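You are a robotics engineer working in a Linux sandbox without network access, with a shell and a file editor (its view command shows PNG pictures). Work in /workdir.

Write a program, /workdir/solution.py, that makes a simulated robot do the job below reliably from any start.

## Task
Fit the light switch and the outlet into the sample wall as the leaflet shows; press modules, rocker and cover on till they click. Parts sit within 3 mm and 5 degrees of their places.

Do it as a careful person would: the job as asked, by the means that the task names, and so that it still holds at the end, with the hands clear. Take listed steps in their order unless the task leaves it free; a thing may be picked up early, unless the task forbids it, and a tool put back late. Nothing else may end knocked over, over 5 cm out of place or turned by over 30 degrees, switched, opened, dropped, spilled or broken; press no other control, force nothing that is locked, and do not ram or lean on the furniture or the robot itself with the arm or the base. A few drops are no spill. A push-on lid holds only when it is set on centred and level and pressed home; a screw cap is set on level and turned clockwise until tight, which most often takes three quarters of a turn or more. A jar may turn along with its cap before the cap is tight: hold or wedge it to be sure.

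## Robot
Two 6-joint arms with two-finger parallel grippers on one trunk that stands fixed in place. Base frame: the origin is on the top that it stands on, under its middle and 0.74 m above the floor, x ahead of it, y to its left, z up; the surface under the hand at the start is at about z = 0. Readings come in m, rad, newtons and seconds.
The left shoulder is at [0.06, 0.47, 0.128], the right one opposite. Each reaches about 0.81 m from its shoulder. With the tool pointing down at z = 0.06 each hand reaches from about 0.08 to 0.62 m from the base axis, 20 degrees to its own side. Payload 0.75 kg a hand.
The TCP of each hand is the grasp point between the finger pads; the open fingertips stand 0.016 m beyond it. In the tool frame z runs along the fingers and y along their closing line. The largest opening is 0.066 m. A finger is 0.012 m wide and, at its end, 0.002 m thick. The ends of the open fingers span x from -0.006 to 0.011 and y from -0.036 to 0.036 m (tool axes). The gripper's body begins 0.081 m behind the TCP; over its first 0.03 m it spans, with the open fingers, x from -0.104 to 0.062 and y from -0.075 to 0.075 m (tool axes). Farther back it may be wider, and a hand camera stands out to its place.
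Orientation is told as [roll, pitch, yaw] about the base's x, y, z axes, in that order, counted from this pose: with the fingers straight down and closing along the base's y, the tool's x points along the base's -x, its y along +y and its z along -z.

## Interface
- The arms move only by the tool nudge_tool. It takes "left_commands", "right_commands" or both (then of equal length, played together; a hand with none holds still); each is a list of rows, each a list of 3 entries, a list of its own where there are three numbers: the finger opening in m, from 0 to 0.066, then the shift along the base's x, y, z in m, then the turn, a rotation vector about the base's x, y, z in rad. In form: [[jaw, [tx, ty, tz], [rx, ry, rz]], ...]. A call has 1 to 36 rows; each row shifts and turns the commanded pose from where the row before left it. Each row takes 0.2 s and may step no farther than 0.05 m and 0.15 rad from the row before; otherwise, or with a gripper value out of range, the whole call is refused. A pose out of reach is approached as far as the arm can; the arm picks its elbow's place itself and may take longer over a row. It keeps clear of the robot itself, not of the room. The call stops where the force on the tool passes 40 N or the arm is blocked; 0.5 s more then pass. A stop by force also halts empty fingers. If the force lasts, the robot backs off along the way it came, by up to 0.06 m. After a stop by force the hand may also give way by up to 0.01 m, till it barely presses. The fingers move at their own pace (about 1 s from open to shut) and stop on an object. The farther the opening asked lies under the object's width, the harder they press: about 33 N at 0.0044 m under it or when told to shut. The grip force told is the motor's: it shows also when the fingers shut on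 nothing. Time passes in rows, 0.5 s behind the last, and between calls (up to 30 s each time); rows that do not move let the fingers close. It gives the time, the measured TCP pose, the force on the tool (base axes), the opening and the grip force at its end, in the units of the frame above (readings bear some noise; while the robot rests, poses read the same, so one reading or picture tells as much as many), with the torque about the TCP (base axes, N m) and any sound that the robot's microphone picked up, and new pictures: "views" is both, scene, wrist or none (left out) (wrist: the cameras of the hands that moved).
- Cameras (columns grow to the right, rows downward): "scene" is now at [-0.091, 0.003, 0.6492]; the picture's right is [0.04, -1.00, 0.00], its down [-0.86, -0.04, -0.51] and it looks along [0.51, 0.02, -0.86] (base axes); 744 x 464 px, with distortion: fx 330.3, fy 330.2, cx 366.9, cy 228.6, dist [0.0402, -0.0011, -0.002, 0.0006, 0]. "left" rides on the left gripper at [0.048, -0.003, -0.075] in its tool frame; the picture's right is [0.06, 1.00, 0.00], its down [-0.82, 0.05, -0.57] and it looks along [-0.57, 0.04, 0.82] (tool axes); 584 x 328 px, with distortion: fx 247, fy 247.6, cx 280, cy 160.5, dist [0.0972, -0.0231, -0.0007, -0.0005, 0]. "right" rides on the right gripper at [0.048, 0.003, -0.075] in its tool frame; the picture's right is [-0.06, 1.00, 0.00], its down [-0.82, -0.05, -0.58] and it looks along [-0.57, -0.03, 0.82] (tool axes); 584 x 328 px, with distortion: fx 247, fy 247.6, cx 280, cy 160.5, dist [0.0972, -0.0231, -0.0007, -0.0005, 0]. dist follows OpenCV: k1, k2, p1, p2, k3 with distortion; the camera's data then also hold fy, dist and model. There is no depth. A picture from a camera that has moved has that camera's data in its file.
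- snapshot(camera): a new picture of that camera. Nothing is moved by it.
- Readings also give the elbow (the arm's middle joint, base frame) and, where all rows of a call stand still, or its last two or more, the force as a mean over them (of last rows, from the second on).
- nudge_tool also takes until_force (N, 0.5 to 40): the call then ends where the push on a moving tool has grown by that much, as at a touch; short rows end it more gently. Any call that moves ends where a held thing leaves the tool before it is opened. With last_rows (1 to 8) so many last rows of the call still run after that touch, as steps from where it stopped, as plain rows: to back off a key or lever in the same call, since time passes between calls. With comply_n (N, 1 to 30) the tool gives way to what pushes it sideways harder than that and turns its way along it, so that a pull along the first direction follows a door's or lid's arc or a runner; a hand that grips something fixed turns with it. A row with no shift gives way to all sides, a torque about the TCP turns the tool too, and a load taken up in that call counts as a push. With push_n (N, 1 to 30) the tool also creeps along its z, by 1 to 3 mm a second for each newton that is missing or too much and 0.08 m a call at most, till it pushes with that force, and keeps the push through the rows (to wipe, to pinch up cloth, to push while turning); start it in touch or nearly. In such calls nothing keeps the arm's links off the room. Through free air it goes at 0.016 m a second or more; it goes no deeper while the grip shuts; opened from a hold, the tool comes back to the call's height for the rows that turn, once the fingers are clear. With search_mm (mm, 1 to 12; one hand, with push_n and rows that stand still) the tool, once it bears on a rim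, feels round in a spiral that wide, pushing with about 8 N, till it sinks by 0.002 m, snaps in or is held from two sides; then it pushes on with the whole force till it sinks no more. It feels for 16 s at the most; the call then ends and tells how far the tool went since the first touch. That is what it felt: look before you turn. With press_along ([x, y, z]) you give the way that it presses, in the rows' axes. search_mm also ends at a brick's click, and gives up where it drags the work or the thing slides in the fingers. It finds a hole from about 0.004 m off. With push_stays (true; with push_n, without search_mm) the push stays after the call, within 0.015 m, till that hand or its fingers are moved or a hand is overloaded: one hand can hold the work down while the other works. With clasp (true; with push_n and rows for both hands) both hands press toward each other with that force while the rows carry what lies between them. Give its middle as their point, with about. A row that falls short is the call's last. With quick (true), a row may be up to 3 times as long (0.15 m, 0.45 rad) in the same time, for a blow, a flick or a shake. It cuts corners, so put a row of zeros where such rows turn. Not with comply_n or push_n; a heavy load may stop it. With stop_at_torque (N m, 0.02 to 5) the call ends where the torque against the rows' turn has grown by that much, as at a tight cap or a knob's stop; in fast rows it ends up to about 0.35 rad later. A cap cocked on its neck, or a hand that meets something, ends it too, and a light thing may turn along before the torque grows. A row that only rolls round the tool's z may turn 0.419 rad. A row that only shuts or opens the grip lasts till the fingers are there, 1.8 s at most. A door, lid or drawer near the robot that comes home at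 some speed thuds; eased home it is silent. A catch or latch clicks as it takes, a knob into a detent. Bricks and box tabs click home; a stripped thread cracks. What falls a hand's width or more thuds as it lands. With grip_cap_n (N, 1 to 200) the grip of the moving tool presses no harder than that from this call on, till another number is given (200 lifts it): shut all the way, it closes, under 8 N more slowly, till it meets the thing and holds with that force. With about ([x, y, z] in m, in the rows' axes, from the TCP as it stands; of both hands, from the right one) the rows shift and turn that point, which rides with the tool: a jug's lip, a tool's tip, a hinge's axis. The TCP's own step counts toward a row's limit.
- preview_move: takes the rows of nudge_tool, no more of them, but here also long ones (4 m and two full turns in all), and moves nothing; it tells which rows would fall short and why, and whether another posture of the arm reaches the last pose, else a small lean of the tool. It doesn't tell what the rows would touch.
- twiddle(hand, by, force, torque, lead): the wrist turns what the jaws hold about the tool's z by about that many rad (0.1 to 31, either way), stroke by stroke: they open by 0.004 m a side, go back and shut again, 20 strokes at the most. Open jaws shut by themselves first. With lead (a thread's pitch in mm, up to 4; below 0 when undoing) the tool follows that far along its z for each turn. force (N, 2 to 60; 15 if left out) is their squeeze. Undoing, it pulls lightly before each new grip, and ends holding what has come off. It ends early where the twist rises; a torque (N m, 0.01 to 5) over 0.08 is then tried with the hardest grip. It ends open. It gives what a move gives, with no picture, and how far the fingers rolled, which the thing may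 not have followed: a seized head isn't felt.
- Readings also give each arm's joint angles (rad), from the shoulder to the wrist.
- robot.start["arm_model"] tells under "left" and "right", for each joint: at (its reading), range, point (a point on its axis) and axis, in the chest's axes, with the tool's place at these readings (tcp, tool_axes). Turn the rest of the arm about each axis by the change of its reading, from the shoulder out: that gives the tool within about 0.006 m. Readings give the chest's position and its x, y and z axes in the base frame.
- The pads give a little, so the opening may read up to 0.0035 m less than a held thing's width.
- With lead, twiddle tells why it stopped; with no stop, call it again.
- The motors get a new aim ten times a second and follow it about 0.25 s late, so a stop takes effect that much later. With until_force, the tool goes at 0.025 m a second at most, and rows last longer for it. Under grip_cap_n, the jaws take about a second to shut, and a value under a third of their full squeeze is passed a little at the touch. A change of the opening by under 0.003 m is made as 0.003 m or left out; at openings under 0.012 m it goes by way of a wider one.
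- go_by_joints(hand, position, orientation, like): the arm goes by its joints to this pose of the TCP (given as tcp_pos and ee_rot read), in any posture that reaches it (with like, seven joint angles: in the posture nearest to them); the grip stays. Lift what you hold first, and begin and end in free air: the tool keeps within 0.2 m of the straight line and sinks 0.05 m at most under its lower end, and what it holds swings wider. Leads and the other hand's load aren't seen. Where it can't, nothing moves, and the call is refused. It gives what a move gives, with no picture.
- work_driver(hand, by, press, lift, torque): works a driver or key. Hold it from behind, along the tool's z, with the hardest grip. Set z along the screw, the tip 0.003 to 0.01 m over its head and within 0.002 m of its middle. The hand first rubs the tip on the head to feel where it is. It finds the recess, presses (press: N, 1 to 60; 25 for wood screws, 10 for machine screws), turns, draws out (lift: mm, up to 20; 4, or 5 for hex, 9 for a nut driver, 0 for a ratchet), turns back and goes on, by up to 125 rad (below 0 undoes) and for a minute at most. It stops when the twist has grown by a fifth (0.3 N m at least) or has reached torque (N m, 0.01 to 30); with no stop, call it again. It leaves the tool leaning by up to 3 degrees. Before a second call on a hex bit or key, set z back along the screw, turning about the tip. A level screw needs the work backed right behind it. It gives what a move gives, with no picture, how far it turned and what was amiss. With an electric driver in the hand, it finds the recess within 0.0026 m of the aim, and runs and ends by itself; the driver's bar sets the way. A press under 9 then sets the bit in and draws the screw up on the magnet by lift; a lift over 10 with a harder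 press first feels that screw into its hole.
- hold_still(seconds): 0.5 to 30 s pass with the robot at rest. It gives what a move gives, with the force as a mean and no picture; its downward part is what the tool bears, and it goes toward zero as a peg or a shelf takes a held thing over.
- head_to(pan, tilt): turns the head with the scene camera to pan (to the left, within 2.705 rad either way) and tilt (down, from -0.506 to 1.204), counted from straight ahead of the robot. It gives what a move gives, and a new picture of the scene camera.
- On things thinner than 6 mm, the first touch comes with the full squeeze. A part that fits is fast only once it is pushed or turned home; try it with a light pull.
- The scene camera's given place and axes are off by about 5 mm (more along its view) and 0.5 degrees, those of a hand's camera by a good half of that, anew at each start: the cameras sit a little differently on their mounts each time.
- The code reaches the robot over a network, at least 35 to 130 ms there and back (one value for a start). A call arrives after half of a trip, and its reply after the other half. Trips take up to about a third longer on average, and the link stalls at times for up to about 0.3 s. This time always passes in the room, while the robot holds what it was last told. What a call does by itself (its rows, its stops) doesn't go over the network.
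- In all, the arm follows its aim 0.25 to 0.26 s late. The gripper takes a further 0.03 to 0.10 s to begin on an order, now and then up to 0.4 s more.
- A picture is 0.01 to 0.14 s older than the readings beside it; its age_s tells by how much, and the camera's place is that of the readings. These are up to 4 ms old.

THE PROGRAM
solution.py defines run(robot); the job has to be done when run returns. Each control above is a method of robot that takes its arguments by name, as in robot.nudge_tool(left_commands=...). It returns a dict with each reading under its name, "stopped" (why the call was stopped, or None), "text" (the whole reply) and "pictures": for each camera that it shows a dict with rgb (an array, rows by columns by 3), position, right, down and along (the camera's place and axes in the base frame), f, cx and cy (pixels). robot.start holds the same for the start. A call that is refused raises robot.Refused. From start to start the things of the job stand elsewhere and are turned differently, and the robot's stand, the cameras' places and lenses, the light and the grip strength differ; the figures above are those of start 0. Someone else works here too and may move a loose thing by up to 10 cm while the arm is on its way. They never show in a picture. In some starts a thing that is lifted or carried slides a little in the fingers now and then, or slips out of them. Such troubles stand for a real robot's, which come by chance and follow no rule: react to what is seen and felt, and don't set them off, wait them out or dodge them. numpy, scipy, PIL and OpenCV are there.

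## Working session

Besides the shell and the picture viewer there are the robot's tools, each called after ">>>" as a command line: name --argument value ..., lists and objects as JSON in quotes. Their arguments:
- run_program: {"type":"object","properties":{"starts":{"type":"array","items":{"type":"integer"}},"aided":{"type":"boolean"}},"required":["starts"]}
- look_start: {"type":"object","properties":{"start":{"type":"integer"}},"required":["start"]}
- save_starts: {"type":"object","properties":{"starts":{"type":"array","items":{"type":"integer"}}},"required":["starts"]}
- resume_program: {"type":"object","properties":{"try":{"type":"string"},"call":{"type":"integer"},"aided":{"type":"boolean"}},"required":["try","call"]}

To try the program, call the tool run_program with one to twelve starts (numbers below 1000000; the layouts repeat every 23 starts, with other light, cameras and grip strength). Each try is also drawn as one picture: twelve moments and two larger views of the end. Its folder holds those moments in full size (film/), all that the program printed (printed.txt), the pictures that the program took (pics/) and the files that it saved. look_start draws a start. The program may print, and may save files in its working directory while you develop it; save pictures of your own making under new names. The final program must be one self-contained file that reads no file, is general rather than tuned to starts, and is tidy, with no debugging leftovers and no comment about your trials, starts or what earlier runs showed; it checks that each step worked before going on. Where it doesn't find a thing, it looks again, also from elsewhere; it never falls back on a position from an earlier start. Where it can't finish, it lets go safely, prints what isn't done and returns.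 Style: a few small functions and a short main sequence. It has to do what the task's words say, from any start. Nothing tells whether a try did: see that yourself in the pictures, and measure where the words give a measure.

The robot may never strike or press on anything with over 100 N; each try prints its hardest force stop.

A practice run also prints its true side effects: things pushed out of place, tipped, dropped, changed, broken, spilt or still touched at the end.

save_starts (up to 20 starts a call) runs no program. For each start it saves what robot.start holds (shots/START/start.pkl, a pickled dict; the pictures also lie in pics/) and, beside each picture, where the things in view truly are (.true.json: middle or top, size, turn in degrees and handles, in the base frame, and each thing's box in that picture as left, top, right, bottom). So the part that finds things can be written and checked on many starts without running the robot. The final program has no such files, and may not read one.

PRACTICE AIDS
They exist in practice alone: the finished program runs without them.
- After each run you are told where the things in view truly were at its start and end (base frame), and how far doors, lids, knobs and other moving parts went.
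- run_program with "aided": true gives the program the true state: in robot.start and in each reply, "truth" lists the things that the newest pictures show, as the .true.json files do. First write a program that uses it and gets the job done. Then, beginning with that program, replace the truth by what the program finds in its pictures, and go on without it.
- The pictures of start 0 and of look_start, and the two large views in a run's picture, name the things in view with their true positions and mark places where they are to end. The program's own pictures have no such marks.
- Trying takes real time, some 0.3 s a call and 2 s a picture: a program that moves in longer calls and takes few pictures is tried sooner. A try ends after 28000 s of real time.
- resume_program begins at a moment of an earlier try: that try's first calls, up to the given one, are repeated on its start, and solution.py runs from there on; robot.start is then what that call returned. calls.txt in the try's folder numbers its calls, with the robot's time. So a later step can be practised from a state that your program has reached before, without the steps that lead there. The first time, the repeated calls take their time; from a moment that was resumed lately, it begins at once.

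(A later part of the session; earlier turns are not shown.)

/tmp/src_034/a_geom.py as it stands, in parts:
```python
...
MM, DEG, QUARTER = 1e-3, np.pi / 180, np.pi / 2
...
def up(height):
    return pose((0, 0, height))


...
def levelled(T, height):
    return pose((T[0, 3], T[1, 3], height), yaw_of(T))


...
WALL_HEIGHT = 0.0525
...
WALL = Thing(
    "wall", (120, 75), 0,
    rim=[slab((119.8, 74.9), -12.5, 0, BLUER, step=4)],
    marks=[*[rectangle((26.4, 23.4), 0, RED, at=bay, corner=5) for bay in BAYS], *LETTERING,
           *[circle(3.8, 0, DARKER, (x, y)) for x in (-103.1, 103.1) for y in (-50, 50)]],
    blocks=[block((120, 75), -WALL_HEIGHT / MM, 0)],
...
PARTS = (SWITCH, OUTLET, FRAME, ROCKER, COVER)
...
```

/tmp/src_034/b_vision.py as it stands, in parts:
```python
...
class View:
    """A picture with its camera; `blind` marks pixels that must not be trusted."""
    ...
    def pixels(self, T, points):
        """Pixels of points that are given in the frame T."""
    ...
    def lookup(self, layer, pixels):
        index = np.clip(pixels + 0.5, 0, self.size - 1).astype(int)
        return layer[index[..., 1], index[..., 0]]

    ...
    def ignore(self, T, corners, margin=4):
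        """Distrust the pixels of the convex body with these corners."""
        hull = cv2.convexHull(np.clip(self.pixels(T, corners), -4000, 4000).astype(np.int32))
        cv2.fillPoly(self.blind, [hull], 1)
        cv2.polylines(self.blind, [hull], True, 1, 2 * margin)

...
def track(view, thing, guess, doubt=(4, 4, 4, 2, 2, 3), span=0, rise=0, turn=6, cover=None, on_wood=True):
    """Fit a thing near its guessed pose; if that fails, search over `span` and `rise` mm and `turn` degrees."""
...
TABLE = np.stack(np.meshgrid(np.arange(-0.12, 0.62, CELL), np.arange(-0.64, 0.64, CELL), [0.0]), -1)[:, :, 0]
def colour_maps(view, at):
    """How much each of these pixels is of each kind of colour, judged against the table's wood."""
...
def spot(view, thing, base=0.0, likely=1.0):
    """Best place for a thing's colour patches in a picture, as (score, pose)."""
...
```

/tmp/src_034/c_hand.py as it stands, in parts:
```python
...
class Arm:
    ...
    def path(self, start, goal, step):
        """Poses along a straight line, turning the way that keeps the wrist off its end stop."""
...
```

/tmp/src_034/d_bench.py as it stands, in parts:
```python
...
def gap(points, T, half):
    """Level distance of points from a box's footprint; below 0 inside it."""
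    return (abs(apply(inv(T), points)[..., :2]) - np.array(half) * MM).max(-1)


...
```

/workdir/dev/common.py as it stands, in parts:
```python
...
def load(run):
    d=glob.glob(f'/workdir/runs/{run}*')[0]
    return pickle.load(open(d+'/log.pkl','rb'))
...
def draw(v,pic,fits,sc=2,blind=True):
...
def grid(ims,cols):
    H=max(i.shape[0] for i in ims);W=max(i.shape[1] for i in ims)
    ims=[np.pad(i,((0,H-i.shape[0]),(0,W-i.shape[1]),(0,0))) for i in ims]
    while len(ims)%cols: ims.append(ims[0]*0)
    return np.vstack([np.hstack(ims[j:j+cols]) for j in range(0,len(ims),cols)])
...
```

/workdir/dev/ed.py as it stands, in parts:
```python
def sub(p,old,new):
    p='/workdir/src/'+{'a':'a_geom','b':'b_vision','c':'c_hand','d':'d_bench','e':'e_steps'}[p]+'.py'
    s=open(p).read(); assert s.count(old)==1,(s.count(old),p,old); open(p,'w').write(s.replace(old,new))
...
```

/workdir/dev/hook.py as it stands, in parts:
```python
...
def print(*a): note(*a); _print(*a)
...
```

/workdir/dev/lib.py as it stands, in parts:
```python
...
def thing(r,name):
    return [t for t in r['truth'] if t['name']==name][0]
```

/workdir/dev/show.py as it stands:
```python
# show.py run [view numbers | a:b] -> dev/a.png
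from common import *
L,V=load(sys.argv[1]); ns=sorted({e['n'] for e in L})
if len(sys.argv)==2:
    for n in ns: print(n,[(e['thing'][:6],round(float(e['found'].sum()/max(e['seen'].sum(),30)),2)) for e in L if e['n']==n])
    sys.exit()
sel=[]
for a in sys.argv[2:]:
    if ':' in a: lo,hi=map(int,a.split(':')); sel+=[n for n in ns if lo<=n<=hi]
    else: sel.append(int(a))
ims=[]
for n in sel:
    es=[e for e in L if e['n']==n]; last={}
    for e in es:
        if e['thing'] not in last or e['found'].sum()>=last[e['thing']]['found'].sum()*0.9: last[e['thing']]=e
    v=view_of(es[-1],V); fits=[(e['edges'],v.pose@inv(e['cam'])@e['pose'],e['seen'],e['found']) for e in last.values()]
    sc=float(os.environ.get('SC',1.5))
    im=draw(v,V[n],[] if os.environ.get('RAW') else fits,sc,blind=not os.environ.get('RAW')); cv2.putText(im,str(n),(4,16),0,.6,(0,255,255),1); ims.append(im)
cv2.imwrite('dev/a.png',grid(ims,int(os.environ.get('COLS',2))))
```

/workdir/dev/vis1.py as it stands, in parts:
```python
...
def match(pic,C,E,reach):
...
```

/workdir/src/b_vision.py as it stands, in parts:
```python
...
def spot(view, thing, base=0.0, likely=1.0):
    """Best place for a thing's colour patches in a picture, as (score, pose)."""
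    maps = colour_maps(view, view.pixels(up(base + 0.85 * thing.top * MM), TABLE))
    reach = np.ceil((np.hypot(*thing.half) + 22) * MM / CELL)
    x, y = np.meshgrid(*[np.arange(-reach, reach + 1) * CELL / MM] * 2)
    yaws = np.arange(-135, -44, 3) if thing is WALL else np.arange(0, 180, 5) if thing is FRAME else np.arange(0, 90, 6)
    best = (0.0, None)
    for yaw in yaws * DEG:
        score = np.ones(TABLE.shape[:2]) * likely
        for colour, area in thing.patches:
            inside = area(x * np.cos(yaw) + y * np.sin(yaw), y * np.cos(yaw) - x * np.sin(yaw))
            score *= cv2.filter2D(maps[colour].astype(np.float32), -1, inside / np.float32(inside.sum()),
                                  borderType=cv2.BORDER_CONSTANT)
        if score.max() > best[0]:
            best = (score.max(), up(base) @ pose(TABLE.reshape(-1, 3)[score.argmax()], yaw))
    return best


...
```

```bash
cd /workdir && python3 dev/show.py 035_start41 12 13 18 19 && cp dev/a.png dev/b.png
```

```text
(no output)
```

View /workdir/dev/b.png

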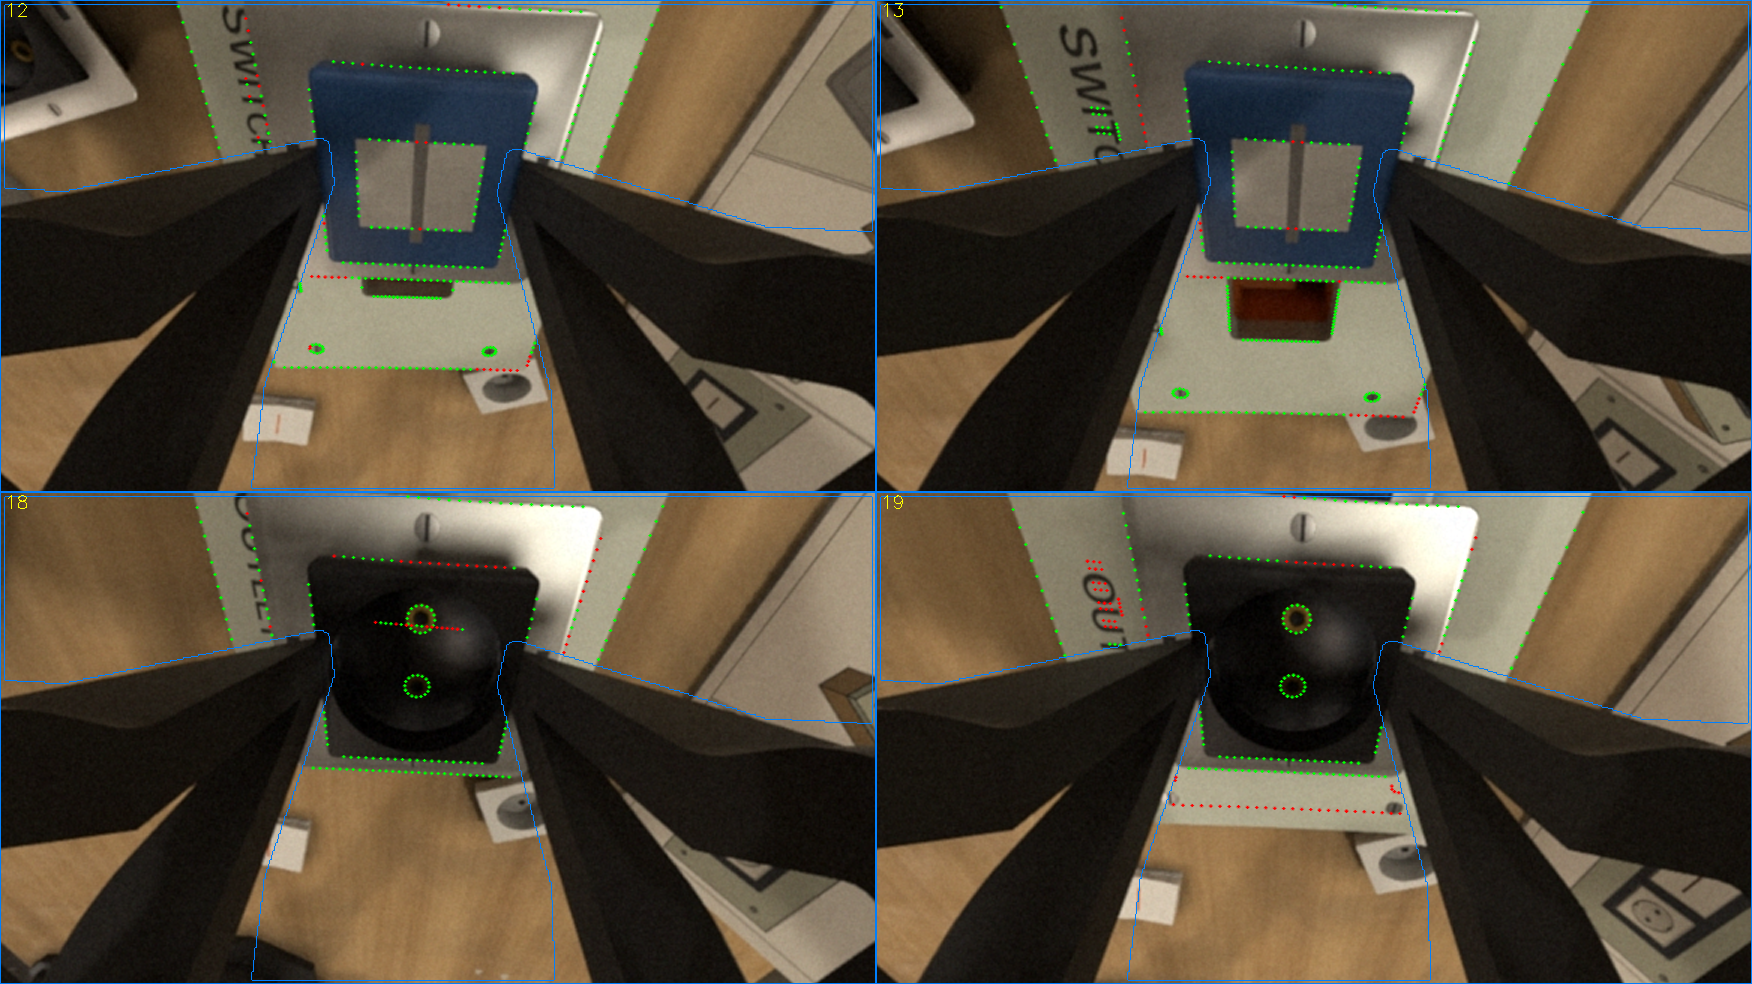

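```bash
cd /workdir && grep -c "wall is not seen" runs/03[45]_*/notes.txt | grep -v ":0"; python3 - <<'E'
import glob,re,numpy as np
rows=[]
for f in sorted(glob.glob('runs/03[45]_*/notes.txt')):
    part=None
    for l in open(f):
        m=re.match(r'\[(\d+)\] fetch (\w+).* (left|right)',l)
        if m: part=m.group(2)+' '+m.group(3); k=0
        m=re.match(r'\[(\d+)\]   wall ([\d.]+) (\d+) \[(.*?)\] \[(.*?)\]',l)
        if m and part:
            d=np.array(m.group(4).split(),float); s=np.array(m.group(5).split(),float)
            rows.append((part,k,float(m.group(2)),int(m.group(3)),np.abs(d[:3]).max(),s[:3].max(),f)); k+=1
for p in sorted({r[0] for r in rows}):
    for k in (0,1):
        R=[r for r in rows if r[0]==p and r[1]==k and 'start41' not in r[6]]
        if R: print(p,k,len(R),'share min %.2f med %.2f'%(min(r[2] for r in R),np.median([r[2] for r in R])),'n min',min(r[3] for r in R),'jump med %.1f max %.1f'%(np.median([r[4] for r in R]),max(r[4] for r in R)),'spread med %.2f max %.2f'%(np.median([r[5] for r in R]),max(r[5] for r in R)))
E
grep -n "spot\|rocker\|Trouble" runs/035_start53/notes.txt | cut -c1-170 | head -70
```

```text
runs/035_start38/notes.txt:5
runs/035_start41/notes.txt:12
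cover left 0 3 share min 0.64 med 0.83 n min 119 jump med 1.1 max 2.3 spread med 0.22 max 0.25
cover left 1 3 share min 0.88 med 0.88 n min 130 jump med 0.4 max 1.9 spread med 0.15 max 0.23
cover right 0 23 share min 0.54 med 0.72 n min 192 jump med 1.0 max 2.6 spread med 0.12 max 0.17
cover right 1 23 share min 0.64 med 0.69 n min 180 jump med 0.5 max 1.0 spread med 0.11 max 0.13
frame left 0 27 share min 0.64 med 0.80 n min 122 jump med 1.2 max 3.4 spread med 0.13 max 0.19
frame left 1 27 share min 0.65 med 0.87 n min 111 jump med 0.5 max 1.0 spread med 0.11 max 0.26
frame right 0 1 share min 0.90 med 0.90 n min 157 jump med 0.9 max 0.9 spread med 0.14 max 0.14
frame right 1 1 share min 0.88 med 0.88 n min 128 jump med 0.4 max 0.4 spread med 0.11 max 0.11
outlet left 0 6 share min 0.63 med 0.70 n min 49 jump med 8.8 max 11.7 spread med 1.46 max 8.00
outlet left 1 6 share min 0.37 med 0.48 n min 93 jump med 0.7 max 7.1 spread med 0.46 max 0.53
outlet right 0 25 share min 0.65 med 0.75 n min 49 jump med 1.2 max 11.7 spread med 0.15 max 1.50
outlet right 1 25 share min 0.46 med 0.83 n min 108 jump med 0.5 max 1.2 spread med 0.12 max 0.53
rocker left 0 12 share min 0.82 med 0.91 n min 135 jump med 0.8 max 2.5 spread med 0.12 max 0.21
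rocker left 1 12 share min 0.68 med 0.84 n min 130 jump med 0.3 max 1.1 spread med 0.14 max 0.23
rocker right 0 19 share min 0.84 med 0.92 n min 116 jump med 1.1 max 4.1 spread med 0.16 max 0.19
rocker right 1 18 share min 0.84 med 0.91 n min 126 jump med 0.4 max 1.8 spread med 0.14 max 0.22
switch left 0 24 share min 0.87 med 0.98 n min 69 jump med 1.1 max 5.4 spread med 0.19 max 0.88
switch left 1 24 share min 0.76 med 0.99 n min 79 jump med 0.5 max 1.0 spread med 0.17 max 0.39
switch right 0 4 share min 0.67 med 0.92 n min 28 jump med 1.6 max 2.3 spread med 4.51 max 8.00
switch right 1 4 share min 0.88 med 0.95 n min 82 jump med 0.5 max 1.3 spread med 0.33 max 0.51
3:[3] spot switch module 0.98 [100. -70.]
4:[3] spot outlet module 0.95 [ 262.5 -215. ]
5:[3] spot frame 0.93 [355. 320.]
6:[3] spot rocker 0.56 [ 440. -600.]
7:[3] spot cover 0.99 [ 212.5 -350. ]
92:[24] fetch rocker right [0.44 0.57] 119.9
93:[25]   see rocker [(0.23, 0.03), (0.29, 0.17)] [ 13.7  -18.53   5.43  -0.12   0.04  88.57]
94:[25] Trouble: the rocker is not where it was seen
95:[26] spot rocker 0.56 [ 457.5 -600. ]
96:[26] spot cover 1.48 [ 212.5 -350. ]
97:[26] fetch rocker right [0.45 0.57] 174.8
98:[27]   see rocker [(0.2, 0.0), (0.25, 0.2)] [ 1.99  0.12 -0.88 -0.05 -0.   87.75]
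99:[27] Trouble: the rocker is not where it was seen
100:[28] spot rocker 0.56 [ 465. -600.]
101:[28] spot cover 1.48 [ 212.5 -350. ]
102:[28] fetch rocker right [0.46 0.57] 185.8
103:[29]   see rocker [(0.23, 0.1), (0.21, 0.0)] [22.67 -9.99 -0.02 -0.   -0.01 -6.17]
104:[29] Trouble: the rocker is not where it was seen
105:[30] spot rocker 0.55 [ 495. -605.]
106:[30] spot cover 1.48 [ 212.5 -350. ]
107:[30] fetch rocker right [0.49 0.57] 201.9
108:[31]   see rocker [(0.27, 0.07), (0.27, 0.07)] [ 11.23 -16.18  -0.36   0.08   0.05  -2.98]
109:[31] Trouble: the rocker is not where it was seen
110:[32] spot rocker 0.52 [ 512.5 -610. ]
111:[32] spot cover 1.48 [ 212.5 -350. ]
112:[32] fetch rocker right [0.51 0.57] 212.7
113:[33]   see rocker [(0.2, 0.0), (0.25, 0.2)] [ 8.13  8.67 -1.24 -0.08  0.02 79.94]
114:[33] Trouble: the rocker is not where it was seen
115:[34] spot rocker 0.48 [357.5  25. ]
116:[34] spot cover 1.48 [ 212.5 -350. ]
117:[34] fetch rocker left [0.56 0.5 ] 165.4
118:[35]   see rocker [(1.0, 1.0), (0.61, 0.0)] [-2.9  -0.38 -0.47 -0.   -0.2   0.41]
123:[36]   see rocker [(1.0, 1.0), (0.63, 0.0)] [-9.49 -8.14 -0.12  0.27 -0.69 -0.63]
124:[37]   see rocker [(1.0, 1.0)] [-1.09 -0.74 -0.19  0.01  0.8   0.08]
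126:[38]   see rocker [(0.94, 1.0)] [-0.02 -0.    0.2  -0.08 -0.43 -0.07]
145:[42]   check rocker 1.0 [-0.15  0.18  2.02 -0.44 -0.02  0.42] [0.26 0.07 0.27 0.71 0.79 0.21]
158:[43] FITTED rocker False [2, 1]
```

```bash
cd /workdir && cat dev/common.py dev/hook.py; ls runs | tr '\n' ' '; ls shots/7 shots/7/pics; python3 -c "
import json;d=json.load(open('shots/7/pics/000_scene.true.json'));print(json.dumps(d)[:1500])"
```

```text
import sys,pickle,glob,types,os,json
import numpy as np, cv2
_src=''.join(open(f).read() for f in sorted(glob.glob('/workdir/src/[a-z]_*.py')))
exec(compile(_src,'sol','exec'))
np.set_printoptions(linewidth=200,suppress=True,precision=2)
U=np.repeat([1/MM,1/DEG],3)
NAMES={t.name:t for t in (WALL,*PARTS)}
def load(run):
    d=glob.glob(f'/workdir/runs/{run}*')[0]
    return pickle.load(open(d+'/log.pkl','rb'))
def view_of(e,V):
    v=View(V[e['n']],e['cam'].copy()); v.blind=np.unpackbits(e['blind'])[:v.blind.size].reshape(v.blind.shape); return v
def draw(v,pic,fits,sc=2,blind=True):
    im=cv2.resize(pic['rgb'].astype(np.uint8)[...,::-1],None,fx=sc,fy=sc,interpolation=cv2.INTER_CUBIC)
    if blind:
        c,_=cv2.findContours(cv2.resize(v.blind,None,fx=sc,fy=sc,interpolation=cv2.INTER_NEAREST),cv2.RETR_LIST,cv2.CHAIN_APPROX_SIMPLE); cv2.drawContours(im,c,-1,(255,128,0),1)
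    for edges,T,seen,found in fits:
        uv=(v.pixels(T,edges[:,:3])+.5)*sc-.5
        for i,u in enumerate(uv):
            if i<len(seen) and seen[i]: cv2.circle(im,tuple(np.round(u*4).astype(int)),4,(0,255,0) if found[i] else (0,0,255),-1,cv2.LINE_AA,2)
    return im
def grid(ims,cols):
    H=max(i.shape[0] for i in ims);W=max(i.shape[1] for i in ims)
    ims=[np.pad(i,((0,H-i.shape[0]),(0,W-i.shape[1]),(0,0))) for i in ims]
    while len(ims)%cols: ims.append(ims[0]*0)
    return np.vstack([np.hstack(ims[j:j+cols]) for j in range(0,len(ims),cols)])
def rectify(v,T,z,half=45,res=0.1):
    g=np.arange(-half,half,res)*MM; X,Y=np.meshgrid(g,-g)
    return v.colours(v.pixels(T,np.stack([X,Y,X*0+z*MM],-1))).clip(0,255).astype(np.uint8)[...,::-1]
def bundle(model,d,views,Ts,blocks=(),rounds=3):
    from scipy.optimize import least_squares
    keys=list(d)
    for it in range(rounds):
        E=model(d); fits=[fit_edges(v,E,T,(10,10,10,5,5,5),blocks) for v,T in zip(views,Ts)]; Ts=[f.pose for f in fits]; M=[]
        for v,f in zip(views,fits):
            q,n,ok=match_edges(v,f.pose,E[f.seen],4 if it==0 else 2.5); M.append((np.flatnonzero(f.seen)[ok],q[ok],n[ok]))
        mv=lambda T,x:T@pose(x[:3]*1e-3,turn=x[3:6]*1e-2)
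        def res(x):
            E=model(dict(zip(keys,x)))
            return np.concatenate([((v.pixels(mv(T,x[len(keys)+6*k:]),E[i,:3])-q)*n).sum(1) for k,(v,T,(i,q,n)) in enumerate(zip(views,Ts,M))]+[(x[:len(keys)]-list(d.values()))*0.05])
        s=least_squares(res,np.r_[list(d.values()),np.zeros(6*len(views))],loss='cauchy',f_scale=0.3); d=dict(zip(keys,s.x))
        Ts=[mv(T,s.x[len(keys)+6*k:]) for k,T in enumerate(Ts)]
    print({k:round(float(v),2) for k,v in d.items()},np.median(abs(s.fun)),[round(f.share,2) for f in fits])
    return d,Ts,fits
def rect_n(half,z,contrast,shows=0,at=(0,0),corner=3.,n=12):
    (w,h),(x,y),c=half,at,corner
    return np.vstack([line((x+x0,y+y0,z),(x+x1,y+y1,z),contrast,shows,np.hypot(x1-x0,y1-y0)/(n+.01)) for x0,y0,x1,y1 in [(c-w,-h,w-c,-h),(w,c-h,w,h-c),(w-c,h,c-w,h),(-w,h-c,-w,c-h)]])

# ---- development logging
import pickle as _pk, time as _t
np.set_printoptions(linewidth=200,suppress=True,precision=2)
U=np.repeat([1/MM,1/DEG],3)
_LOG=[]; _VIEWS={}; _track=track; _vinit=View.__init__; _N=[0]; _NOTES=[]; _print=print
def note(*a): _NOTES.append(f'[{_N[0]}] '+' '.join(str(x) for x in a))
def print(*a): note(*a); _print(*a)
def _init(self,picture,camera=None):
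    _vinit(self,picture,camera); self.picture=picture; _N[0]+=1; self.n=_N[0]
View.__init__=_init
def track(view,thing,guess,doubt=(4,4,4,2,2,3),span=0,rise=0,turn=6,cover=None,on_wood=True):
    f=_track(view,thing,guess,doubt,span,rise,turn,cover,on_wood)
    _VIEWS[view.n]=view.picture
    _LOG.append(dict(n=view.n,cam=view.pose.copy(),blind=np.packbits(view.blind),thing=thing.name,edges=thing.edges(on_wood),blocks=thing.blocks,guess=guess,pose=f.pose,seen=f.seen,found=f.found,spread=f.spread,doubt=doubt,span=span,on_wood=on_wood,cover=cover and (cover[0].name,cover[1])))
    return f
_run=run
def run(robot):
    _NOTES.clear(); _LOG.clear(); _VIEWS.clear(); _N[0]=0; t=_t.time(); c=_t.process_time()
    try: _run(robot)
    finally:
        note('real',round(_t.time()-t),'cpu',round(_t.process_time()-c))
        _pk.dump((_LOG,_VIEWS),open('log.pkl','wb')); open('notes.txt','w').write('\n'.join(_NOTES)+'\n')
002_start1 004_start0 005_start6 006_start8 007_start0 007_start8 008_start0 009_start8 010_start8 011_start0 011_start6 011_start8 012_start8 013_start0 013_start1 013_start8 014_start0 014_start1 014_start2 014_start3 014_start4 014_start5 015_start1 015_start5 016_start1 016_start5 017_start1 017_start5 018_start1 019_start1 019_start5 020_start1 021_start1 022_start4 022_start5 023_start0 023_start11 023_start2 023_start3 023_start7 023_start9 024_start4 024_start8 025_start4 025_start8 026_start10 026_start12 026_start13 026_start14 026_start15 026_start16 026_start17 026_start18 026_start19 026_start20 026_start21 026_start22 027_start12 028_start10 028_start13 028_start14 028_start15 028_start17 028_start22 029_start0 030_start14 030_start17 031_start14 031_start17 032_start10 032_start13 032_start16 032_start21 033_start11 033_start12 033_start21 033_start9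 034_start23 034_start24 034_start25 034_start26 034_start27 034_start28 034_start29 034_start30 034_start31 034_start32 034_start35 034_start43 035_start33 035_start34 035_start36 035_start37 035_start38 035_start39 035_start40 035_start41 035_start42 035_start44 035_start45 035_start53 shots/7:
pics
start.pkl

shots/7/pics:
000_left.json
000_left.png
000_left.true.json
000_right.json
000_right.png
000_right.true.json
000_scene.json
000_scene.png
000_scene.true.json
{"time_s": 0.0, "things": [{"name": "double frame", "centre": [0.356, 0.316, 0.005], "size": [0.152, 0.081, 0.01], "yaw": 36.0, "tilt": 0, "foot_top_z": [0.0, 0.011], "box": [216, 198, 270, 251]}, {"name": "switch module", "centre": [0.095, -0.075, 0.018], "size": [0.07, 0.07, 0.036], "yaw": 10.0, "tilt": 0, "foot_top_z": [0.0, 0.036], "box": [378, 294, 417, 332]}, {"name": "outlet module", "centre": [0.262, -0.223, 0.018], "size": [0.07, 0.07, 0.036], "yaw": 84.0, "tilt": 0, "foot_top_z": [0.0, 0.036], "box": [435, 232, 465, 258]}, {"name": "switch rocker", "centre": [0.351, 0.019, 0.005], "size": [0.055, 0.055, 0.01], "yaw": 24.0, "tilt": 0, "foot_top_z": [0.0, 0.011], "box": [340, 210, 364, 221]}, {"name": "outlet cover", "centre": [0.206, -0.355, 0.01], "size": [0.055, 0.055, 0.02], "yaw": -56.0, "tilt": 0, "foot_top_z": [0.0, 0.02], "box": [491, 250, 525, 280]}, {"name": "switch and outlet leaflet", "centre": [0.529, -0.058, 0.133], "size": [0.42, 0.193, 0.265], "yaw": -92.0, "tilt": 0, "foot_top_z": [0.0, 0.265], "box": [301, 78, 467, 199]}]}
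```

```bash
cd /workdir/dev && cat > t23.py <<'E'
# true vs best false spot scores in the first survey of runs
from common import *
from multiprocessing import Pool
TN={'switch module':'switch module','outlet module':'outlet module','frame':'double frame','rocker':'switch rocker','cover':'outlet cover'}
def truth(s):
    out={}
    for k in (s%23,s%23+23):
        for f in glob.glob(f'/workdir/shots/{k}/pics/*.true.json'):
            for t in json.load(open(f))['things']: out[t['name']]=np.array(t['centre'])
    return out
def one(d):
    s=int(d.split('start')[-1]); L,V=load(os.path.basename(d))
    e=next(e for e in L if e['thing']=='wall' and V[e['n']]['rgb'].shape[0]>400)
    view=View(V[e['n']]); wall=levelled(e['pose'],WALL_HEIGHT); tr=truth(s); out=[]
    if os.environ.get('MASK'): view.ignore(wall,WALL.corners,1)
    free=(gap(TABLE,wall,WALL.half)>0.015)&(norm(TABLE,axis=-1)>0.075)
    for y in (.47,-.47): free&=norm((TABLE-(0.06,y,0))[...,:2],axis=-1)>0.11
    for p in PARTS:
        c=tr.get(TN[p.name]); near=norm((TABLE-c)[...,:2],axis=-1)<0.03
        a,Ta=spot(view,p,likely=1.*(free&near)); b,Tb=spot(view,p,likely=1.*(free&~(norm((TABLE-c)[...,:2],axis=-1)<0.06)))
        sh=[track(view,p,T,(6,6,1,.5,.5,6),cover=(WALL,wall)).share if T is not None else 0 for T in (Ta,Tb)]
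        out.append((s,p.name,a,b,*sh,Tb[:2,3] if Tb is not None else None))
    return out
if __name__=='__main__':
    ds=sorted(glob.glob('/workdir/runs/026_*')+glob.glob('/workdir/runs/03[45]_*')+glob.glob('/workdir/runs/023_*'))
    R=sum(Pool(8).map(one,ds),[])
    for p in PARTS:
        r=[x for x in R if x[1]==p.name]
        print(p.name,'true low',[(x[0],round(float(x[2]),2),round(float(x[4]),2)) for x in sorted(r,key=lambda x:x[2])[:5]],'min share',round(min(x[4] for x in r),2))
        print('    false high',[(x[0],round(float(x[3]),2),round(float(x[5]),2),(x[6]*1e3).round().tolist()) for x in sorted(r,key=lambda x:-x[3])[:4]],'max share',round(max(x[5] for x in r),2))
E
nproc; time python3 t23.py
```

```text
2
switch module true low [(45, 0.67, 0.78), (22, 0.67, 0.77), (2, 0.69, 0.91), (25, 0.7, 0.9), (16, 0.82, 0.78)] min share 0.68
    false high [(16, 0.26, 0.17, [260.0, -543.0]), (25, 0.26, 0.17, [248.0, -535.0]), (30, 0.26, 0.15, [205.0, -593.0]), (23, 0.25, 0.18, [250.0, -538.0])] max share 0.19
outlet module true low [(14, 0.87, 0.93), (43, 0.89, 0.73), (20, 0.9, 0.7), (41, 0.92, 0.81), (38, 0.92, 0.81)] min share 0.7
    false high [(33, 0.57, 0.25, [320.0, 557.0]), (20, 0.56, 0.19, [320.0, 565.0]), (37, 0.56, 0.25, [413.0, 547.0]), (27, 0.56, 0.27, [323.0, 565.0])] max share 0.31
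frame true low [(15, 0.88, 0.92), (38, 0.91, 0.93), (41, 0.91, 0.94), (7, 0.92, 0.82), (44, 0.92, 0.92)] min share 0.8
    false high [(39, 0.53, 0.41, [215.0, 390.0]), (3, 0.53, 0.55, [188.0, 262.0]), (16, 0.53, 0.41, [228.0, 390.0]), (26, 0.52, 0.56, [188.0, 257.0])] max share 0.56
rocker true low [(53, 0.49, 0.87), (30, 0.49, 0.81), (7, 0.49, 0.88), (32, 0.55, 0.77), (9, 0.55, 0.75)] min share 0.49
    false high [(18, 0.59, 0.31, [578.0, -563.0]), (2, 0.58, 0.35, [485.0, -563.0]), (41, 0.57, 0.32, [578.0, -563.0]), (31, 0.57, 0.33, [478.0, -563.0])] max share 0.8
cover true low [(43, 0.94, 0.93), (20, 0.94, 0.91), (37, 0.94, 0.93), (44, 0.94, 0.91), (3, 0.95, 0.92)] min share 0.7
    false high [(9, 0.3, 0.36, [385.0, 107.0]), (18, 0.3, 0.4, [118.0, 87.0]), (23, 0.3, 0.37, [283.0, -153.0]), (31, 0.29, 0.39, [448.0, 152.0])] max share 0.48
real	2m11.711s
user	4m13.916s
sys	0m4.758s
```

```bash
cd /workdir && cp -r src /tmp/src_035 && cd dev && cat ed.py && python3 - <<'E'
from ed import *
sub('b','''    maps = colour_maps(view, view.pixels(up(base + 0.85 * thing.top * MM), TABLE))
''','''    at = view.pixels(up(base + 0.85 * thing.top * MM), TABLE)
    maps, known = colour_maps(view, at), view.lookup(view.blind, at) == 0
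''')
sub('b','''            score *= cv2.filter2D(maps[colour].astype(np.float32), -1, inside / np.float32(inside.sum()),
                                  borderType=cv2.BORDER_CONSTANT)
''','''            share, shown = (cv2.filter2D(np.float32(layer), -1, inside / np.float32(inside.sum()),
                                         borderType=cv2.BORDER_CONSTANT) for layer in (maps[colour], known))
            score *= share / np.maximum(shown, 0.4)
''')
E
sed -i 's/(6,6,1,.5,.5,6)/(6,6,3,1.5,1.5,6)/' t23.py; time MASK=1 python3 t23.py
```

```text
def sub(p,old,new):
    p='/workdir/src/'+{'a':'a_geom','b':'b_vision','c':'c_hand','d':'d_bench','e':'e_steps'}[p]+'.py'
    s=open(p).read(); assert s.count(old)==1,(s.count(old),p,old); open(p,'w').write(s.replace(old,new))
def between(p,a,b,new):
    p='/workdir/src/'+{'a':'a_geom','b':'b_vision','c':'c_hand','d':'d_bench','e':'e_steps'}[p]+'.py'
    s=open(p).read(); i=s.index(a); j=s.index(b,i) if b else len(s); open(p,'w').write(s[:i]+new+s[j:])
switch module true low [(45, 0.8, 0.77), (22, 0.8, 0.76), (16, 0.82, 0.78), (39, 0.83, 0.78), (38, 0.88, 0.74)] min share 0.67
    false high [(14, 0.46, 0.21, [240.0, -640.0]), (9, 0.46, 0.22, [130.0, -640.0]), (3, 0.46, 0.18, [235.0, -640.0]), (43, 0.45, 0.22, [240.0, -640.0])] max share 0.22
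outlet module true low [(14, 0.87, 0.94), (43, 0.89, 0.73), (20, 0.9, 0.71), (41, 0.92, 0.8), (38, 0.92, 0.82)] min share 0.71
    false high [(0, 0.8, 0.28, [408.0, 637.0]), (53, 0.74, 0.43, [295.0, 617.0]), (7, 0.73, 0.21, [303.0, 607.0]), (30, 0.72, 0.34, [293.0, 605.0])] max share 0.43
frame true low [(15, 0.88, 0.94), (38, 0.91, 0.93), (41, 0.91, 0.95), (7, 0.92, 0.82), (44, 0.92, 0.92)] min share 0.81
    false high [(31, 0.6, 0.54, [218.0, 220.0]), (27, 0.57, 0.51, [175.0, 100.0]), (13, 0.57, 0.5, [193.0, 110.0]), (36, 0.56, 0.49, [188.0, 112.0])] max share 0.56
rocker true low [(7, 0.45, 0.41), (53, 0.78, 0.9), (30, 0.97, 0.84), (27, 0.97, 0.58), (10, 0.98, 0.51)] min share 0.41
    false high [(11, 0.83, 0.3, [523.0, -640.0]), (10, 0.75, 0.37, [475.0, -640.0]), (45, 0.74, 0.34, [480.0, -638.0]), (30, 0.73, 0.4, [450.0, -620.0])] max share 0.49
cover true low [(43, 0.94, 0.93), (20, 0.94, 0.92), (37, 0.94, 0.93), (44, 0.94, 0.91), (3, 0.95, 0.92)] min share 0.68
    false high [(38, 0.36, 0.21, [593.0, 355.0]), (0, 0.36, 0.23, [530.0, -638.0]), (36, 0.33, 0.21, [598.0, -360.0]), (3, 0.33, 0.25, [590.0, 250.0])] max share 0.43
real	3m51.427s
user	7m33.563s
sys	0m4.051s
```

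```bash
cd /workdir/dev && python3 - <<'E'
from common import *
ims=[]
for r in ('023_start7','035_start53','034_start30','034_start32'):
    L,V=load(r); e=next(e for e in L if e['thing']=='wall' and V[e['n']]['rgb'].shape[0]>400)
    view=View(V[e['n']]); wall=levelled(e['pose'],WALL_HEIGHT); view.ignore(wall,WALL.corners,1)
    im=draw(view,V[e['n']],[],5); c=(view.pixels(up(0),np.array([[.33,0.02,0]]))[0]*5).astype(int)
    ims.append(im[c[1]-200:c[1]+200,c[0]-350:c[0]+350])
L,V=load('035_start53'); ims.append(V[3]['rgb'].astype(np.uint8)[...,::-1]); ims.append(V[34]['rgb'].astype(np.uint8)[...,::-1] if 34 in V else ims[-1])
cv2.imwrite('a.png',grid(ims,2))
E
```

```text
(no output)
```

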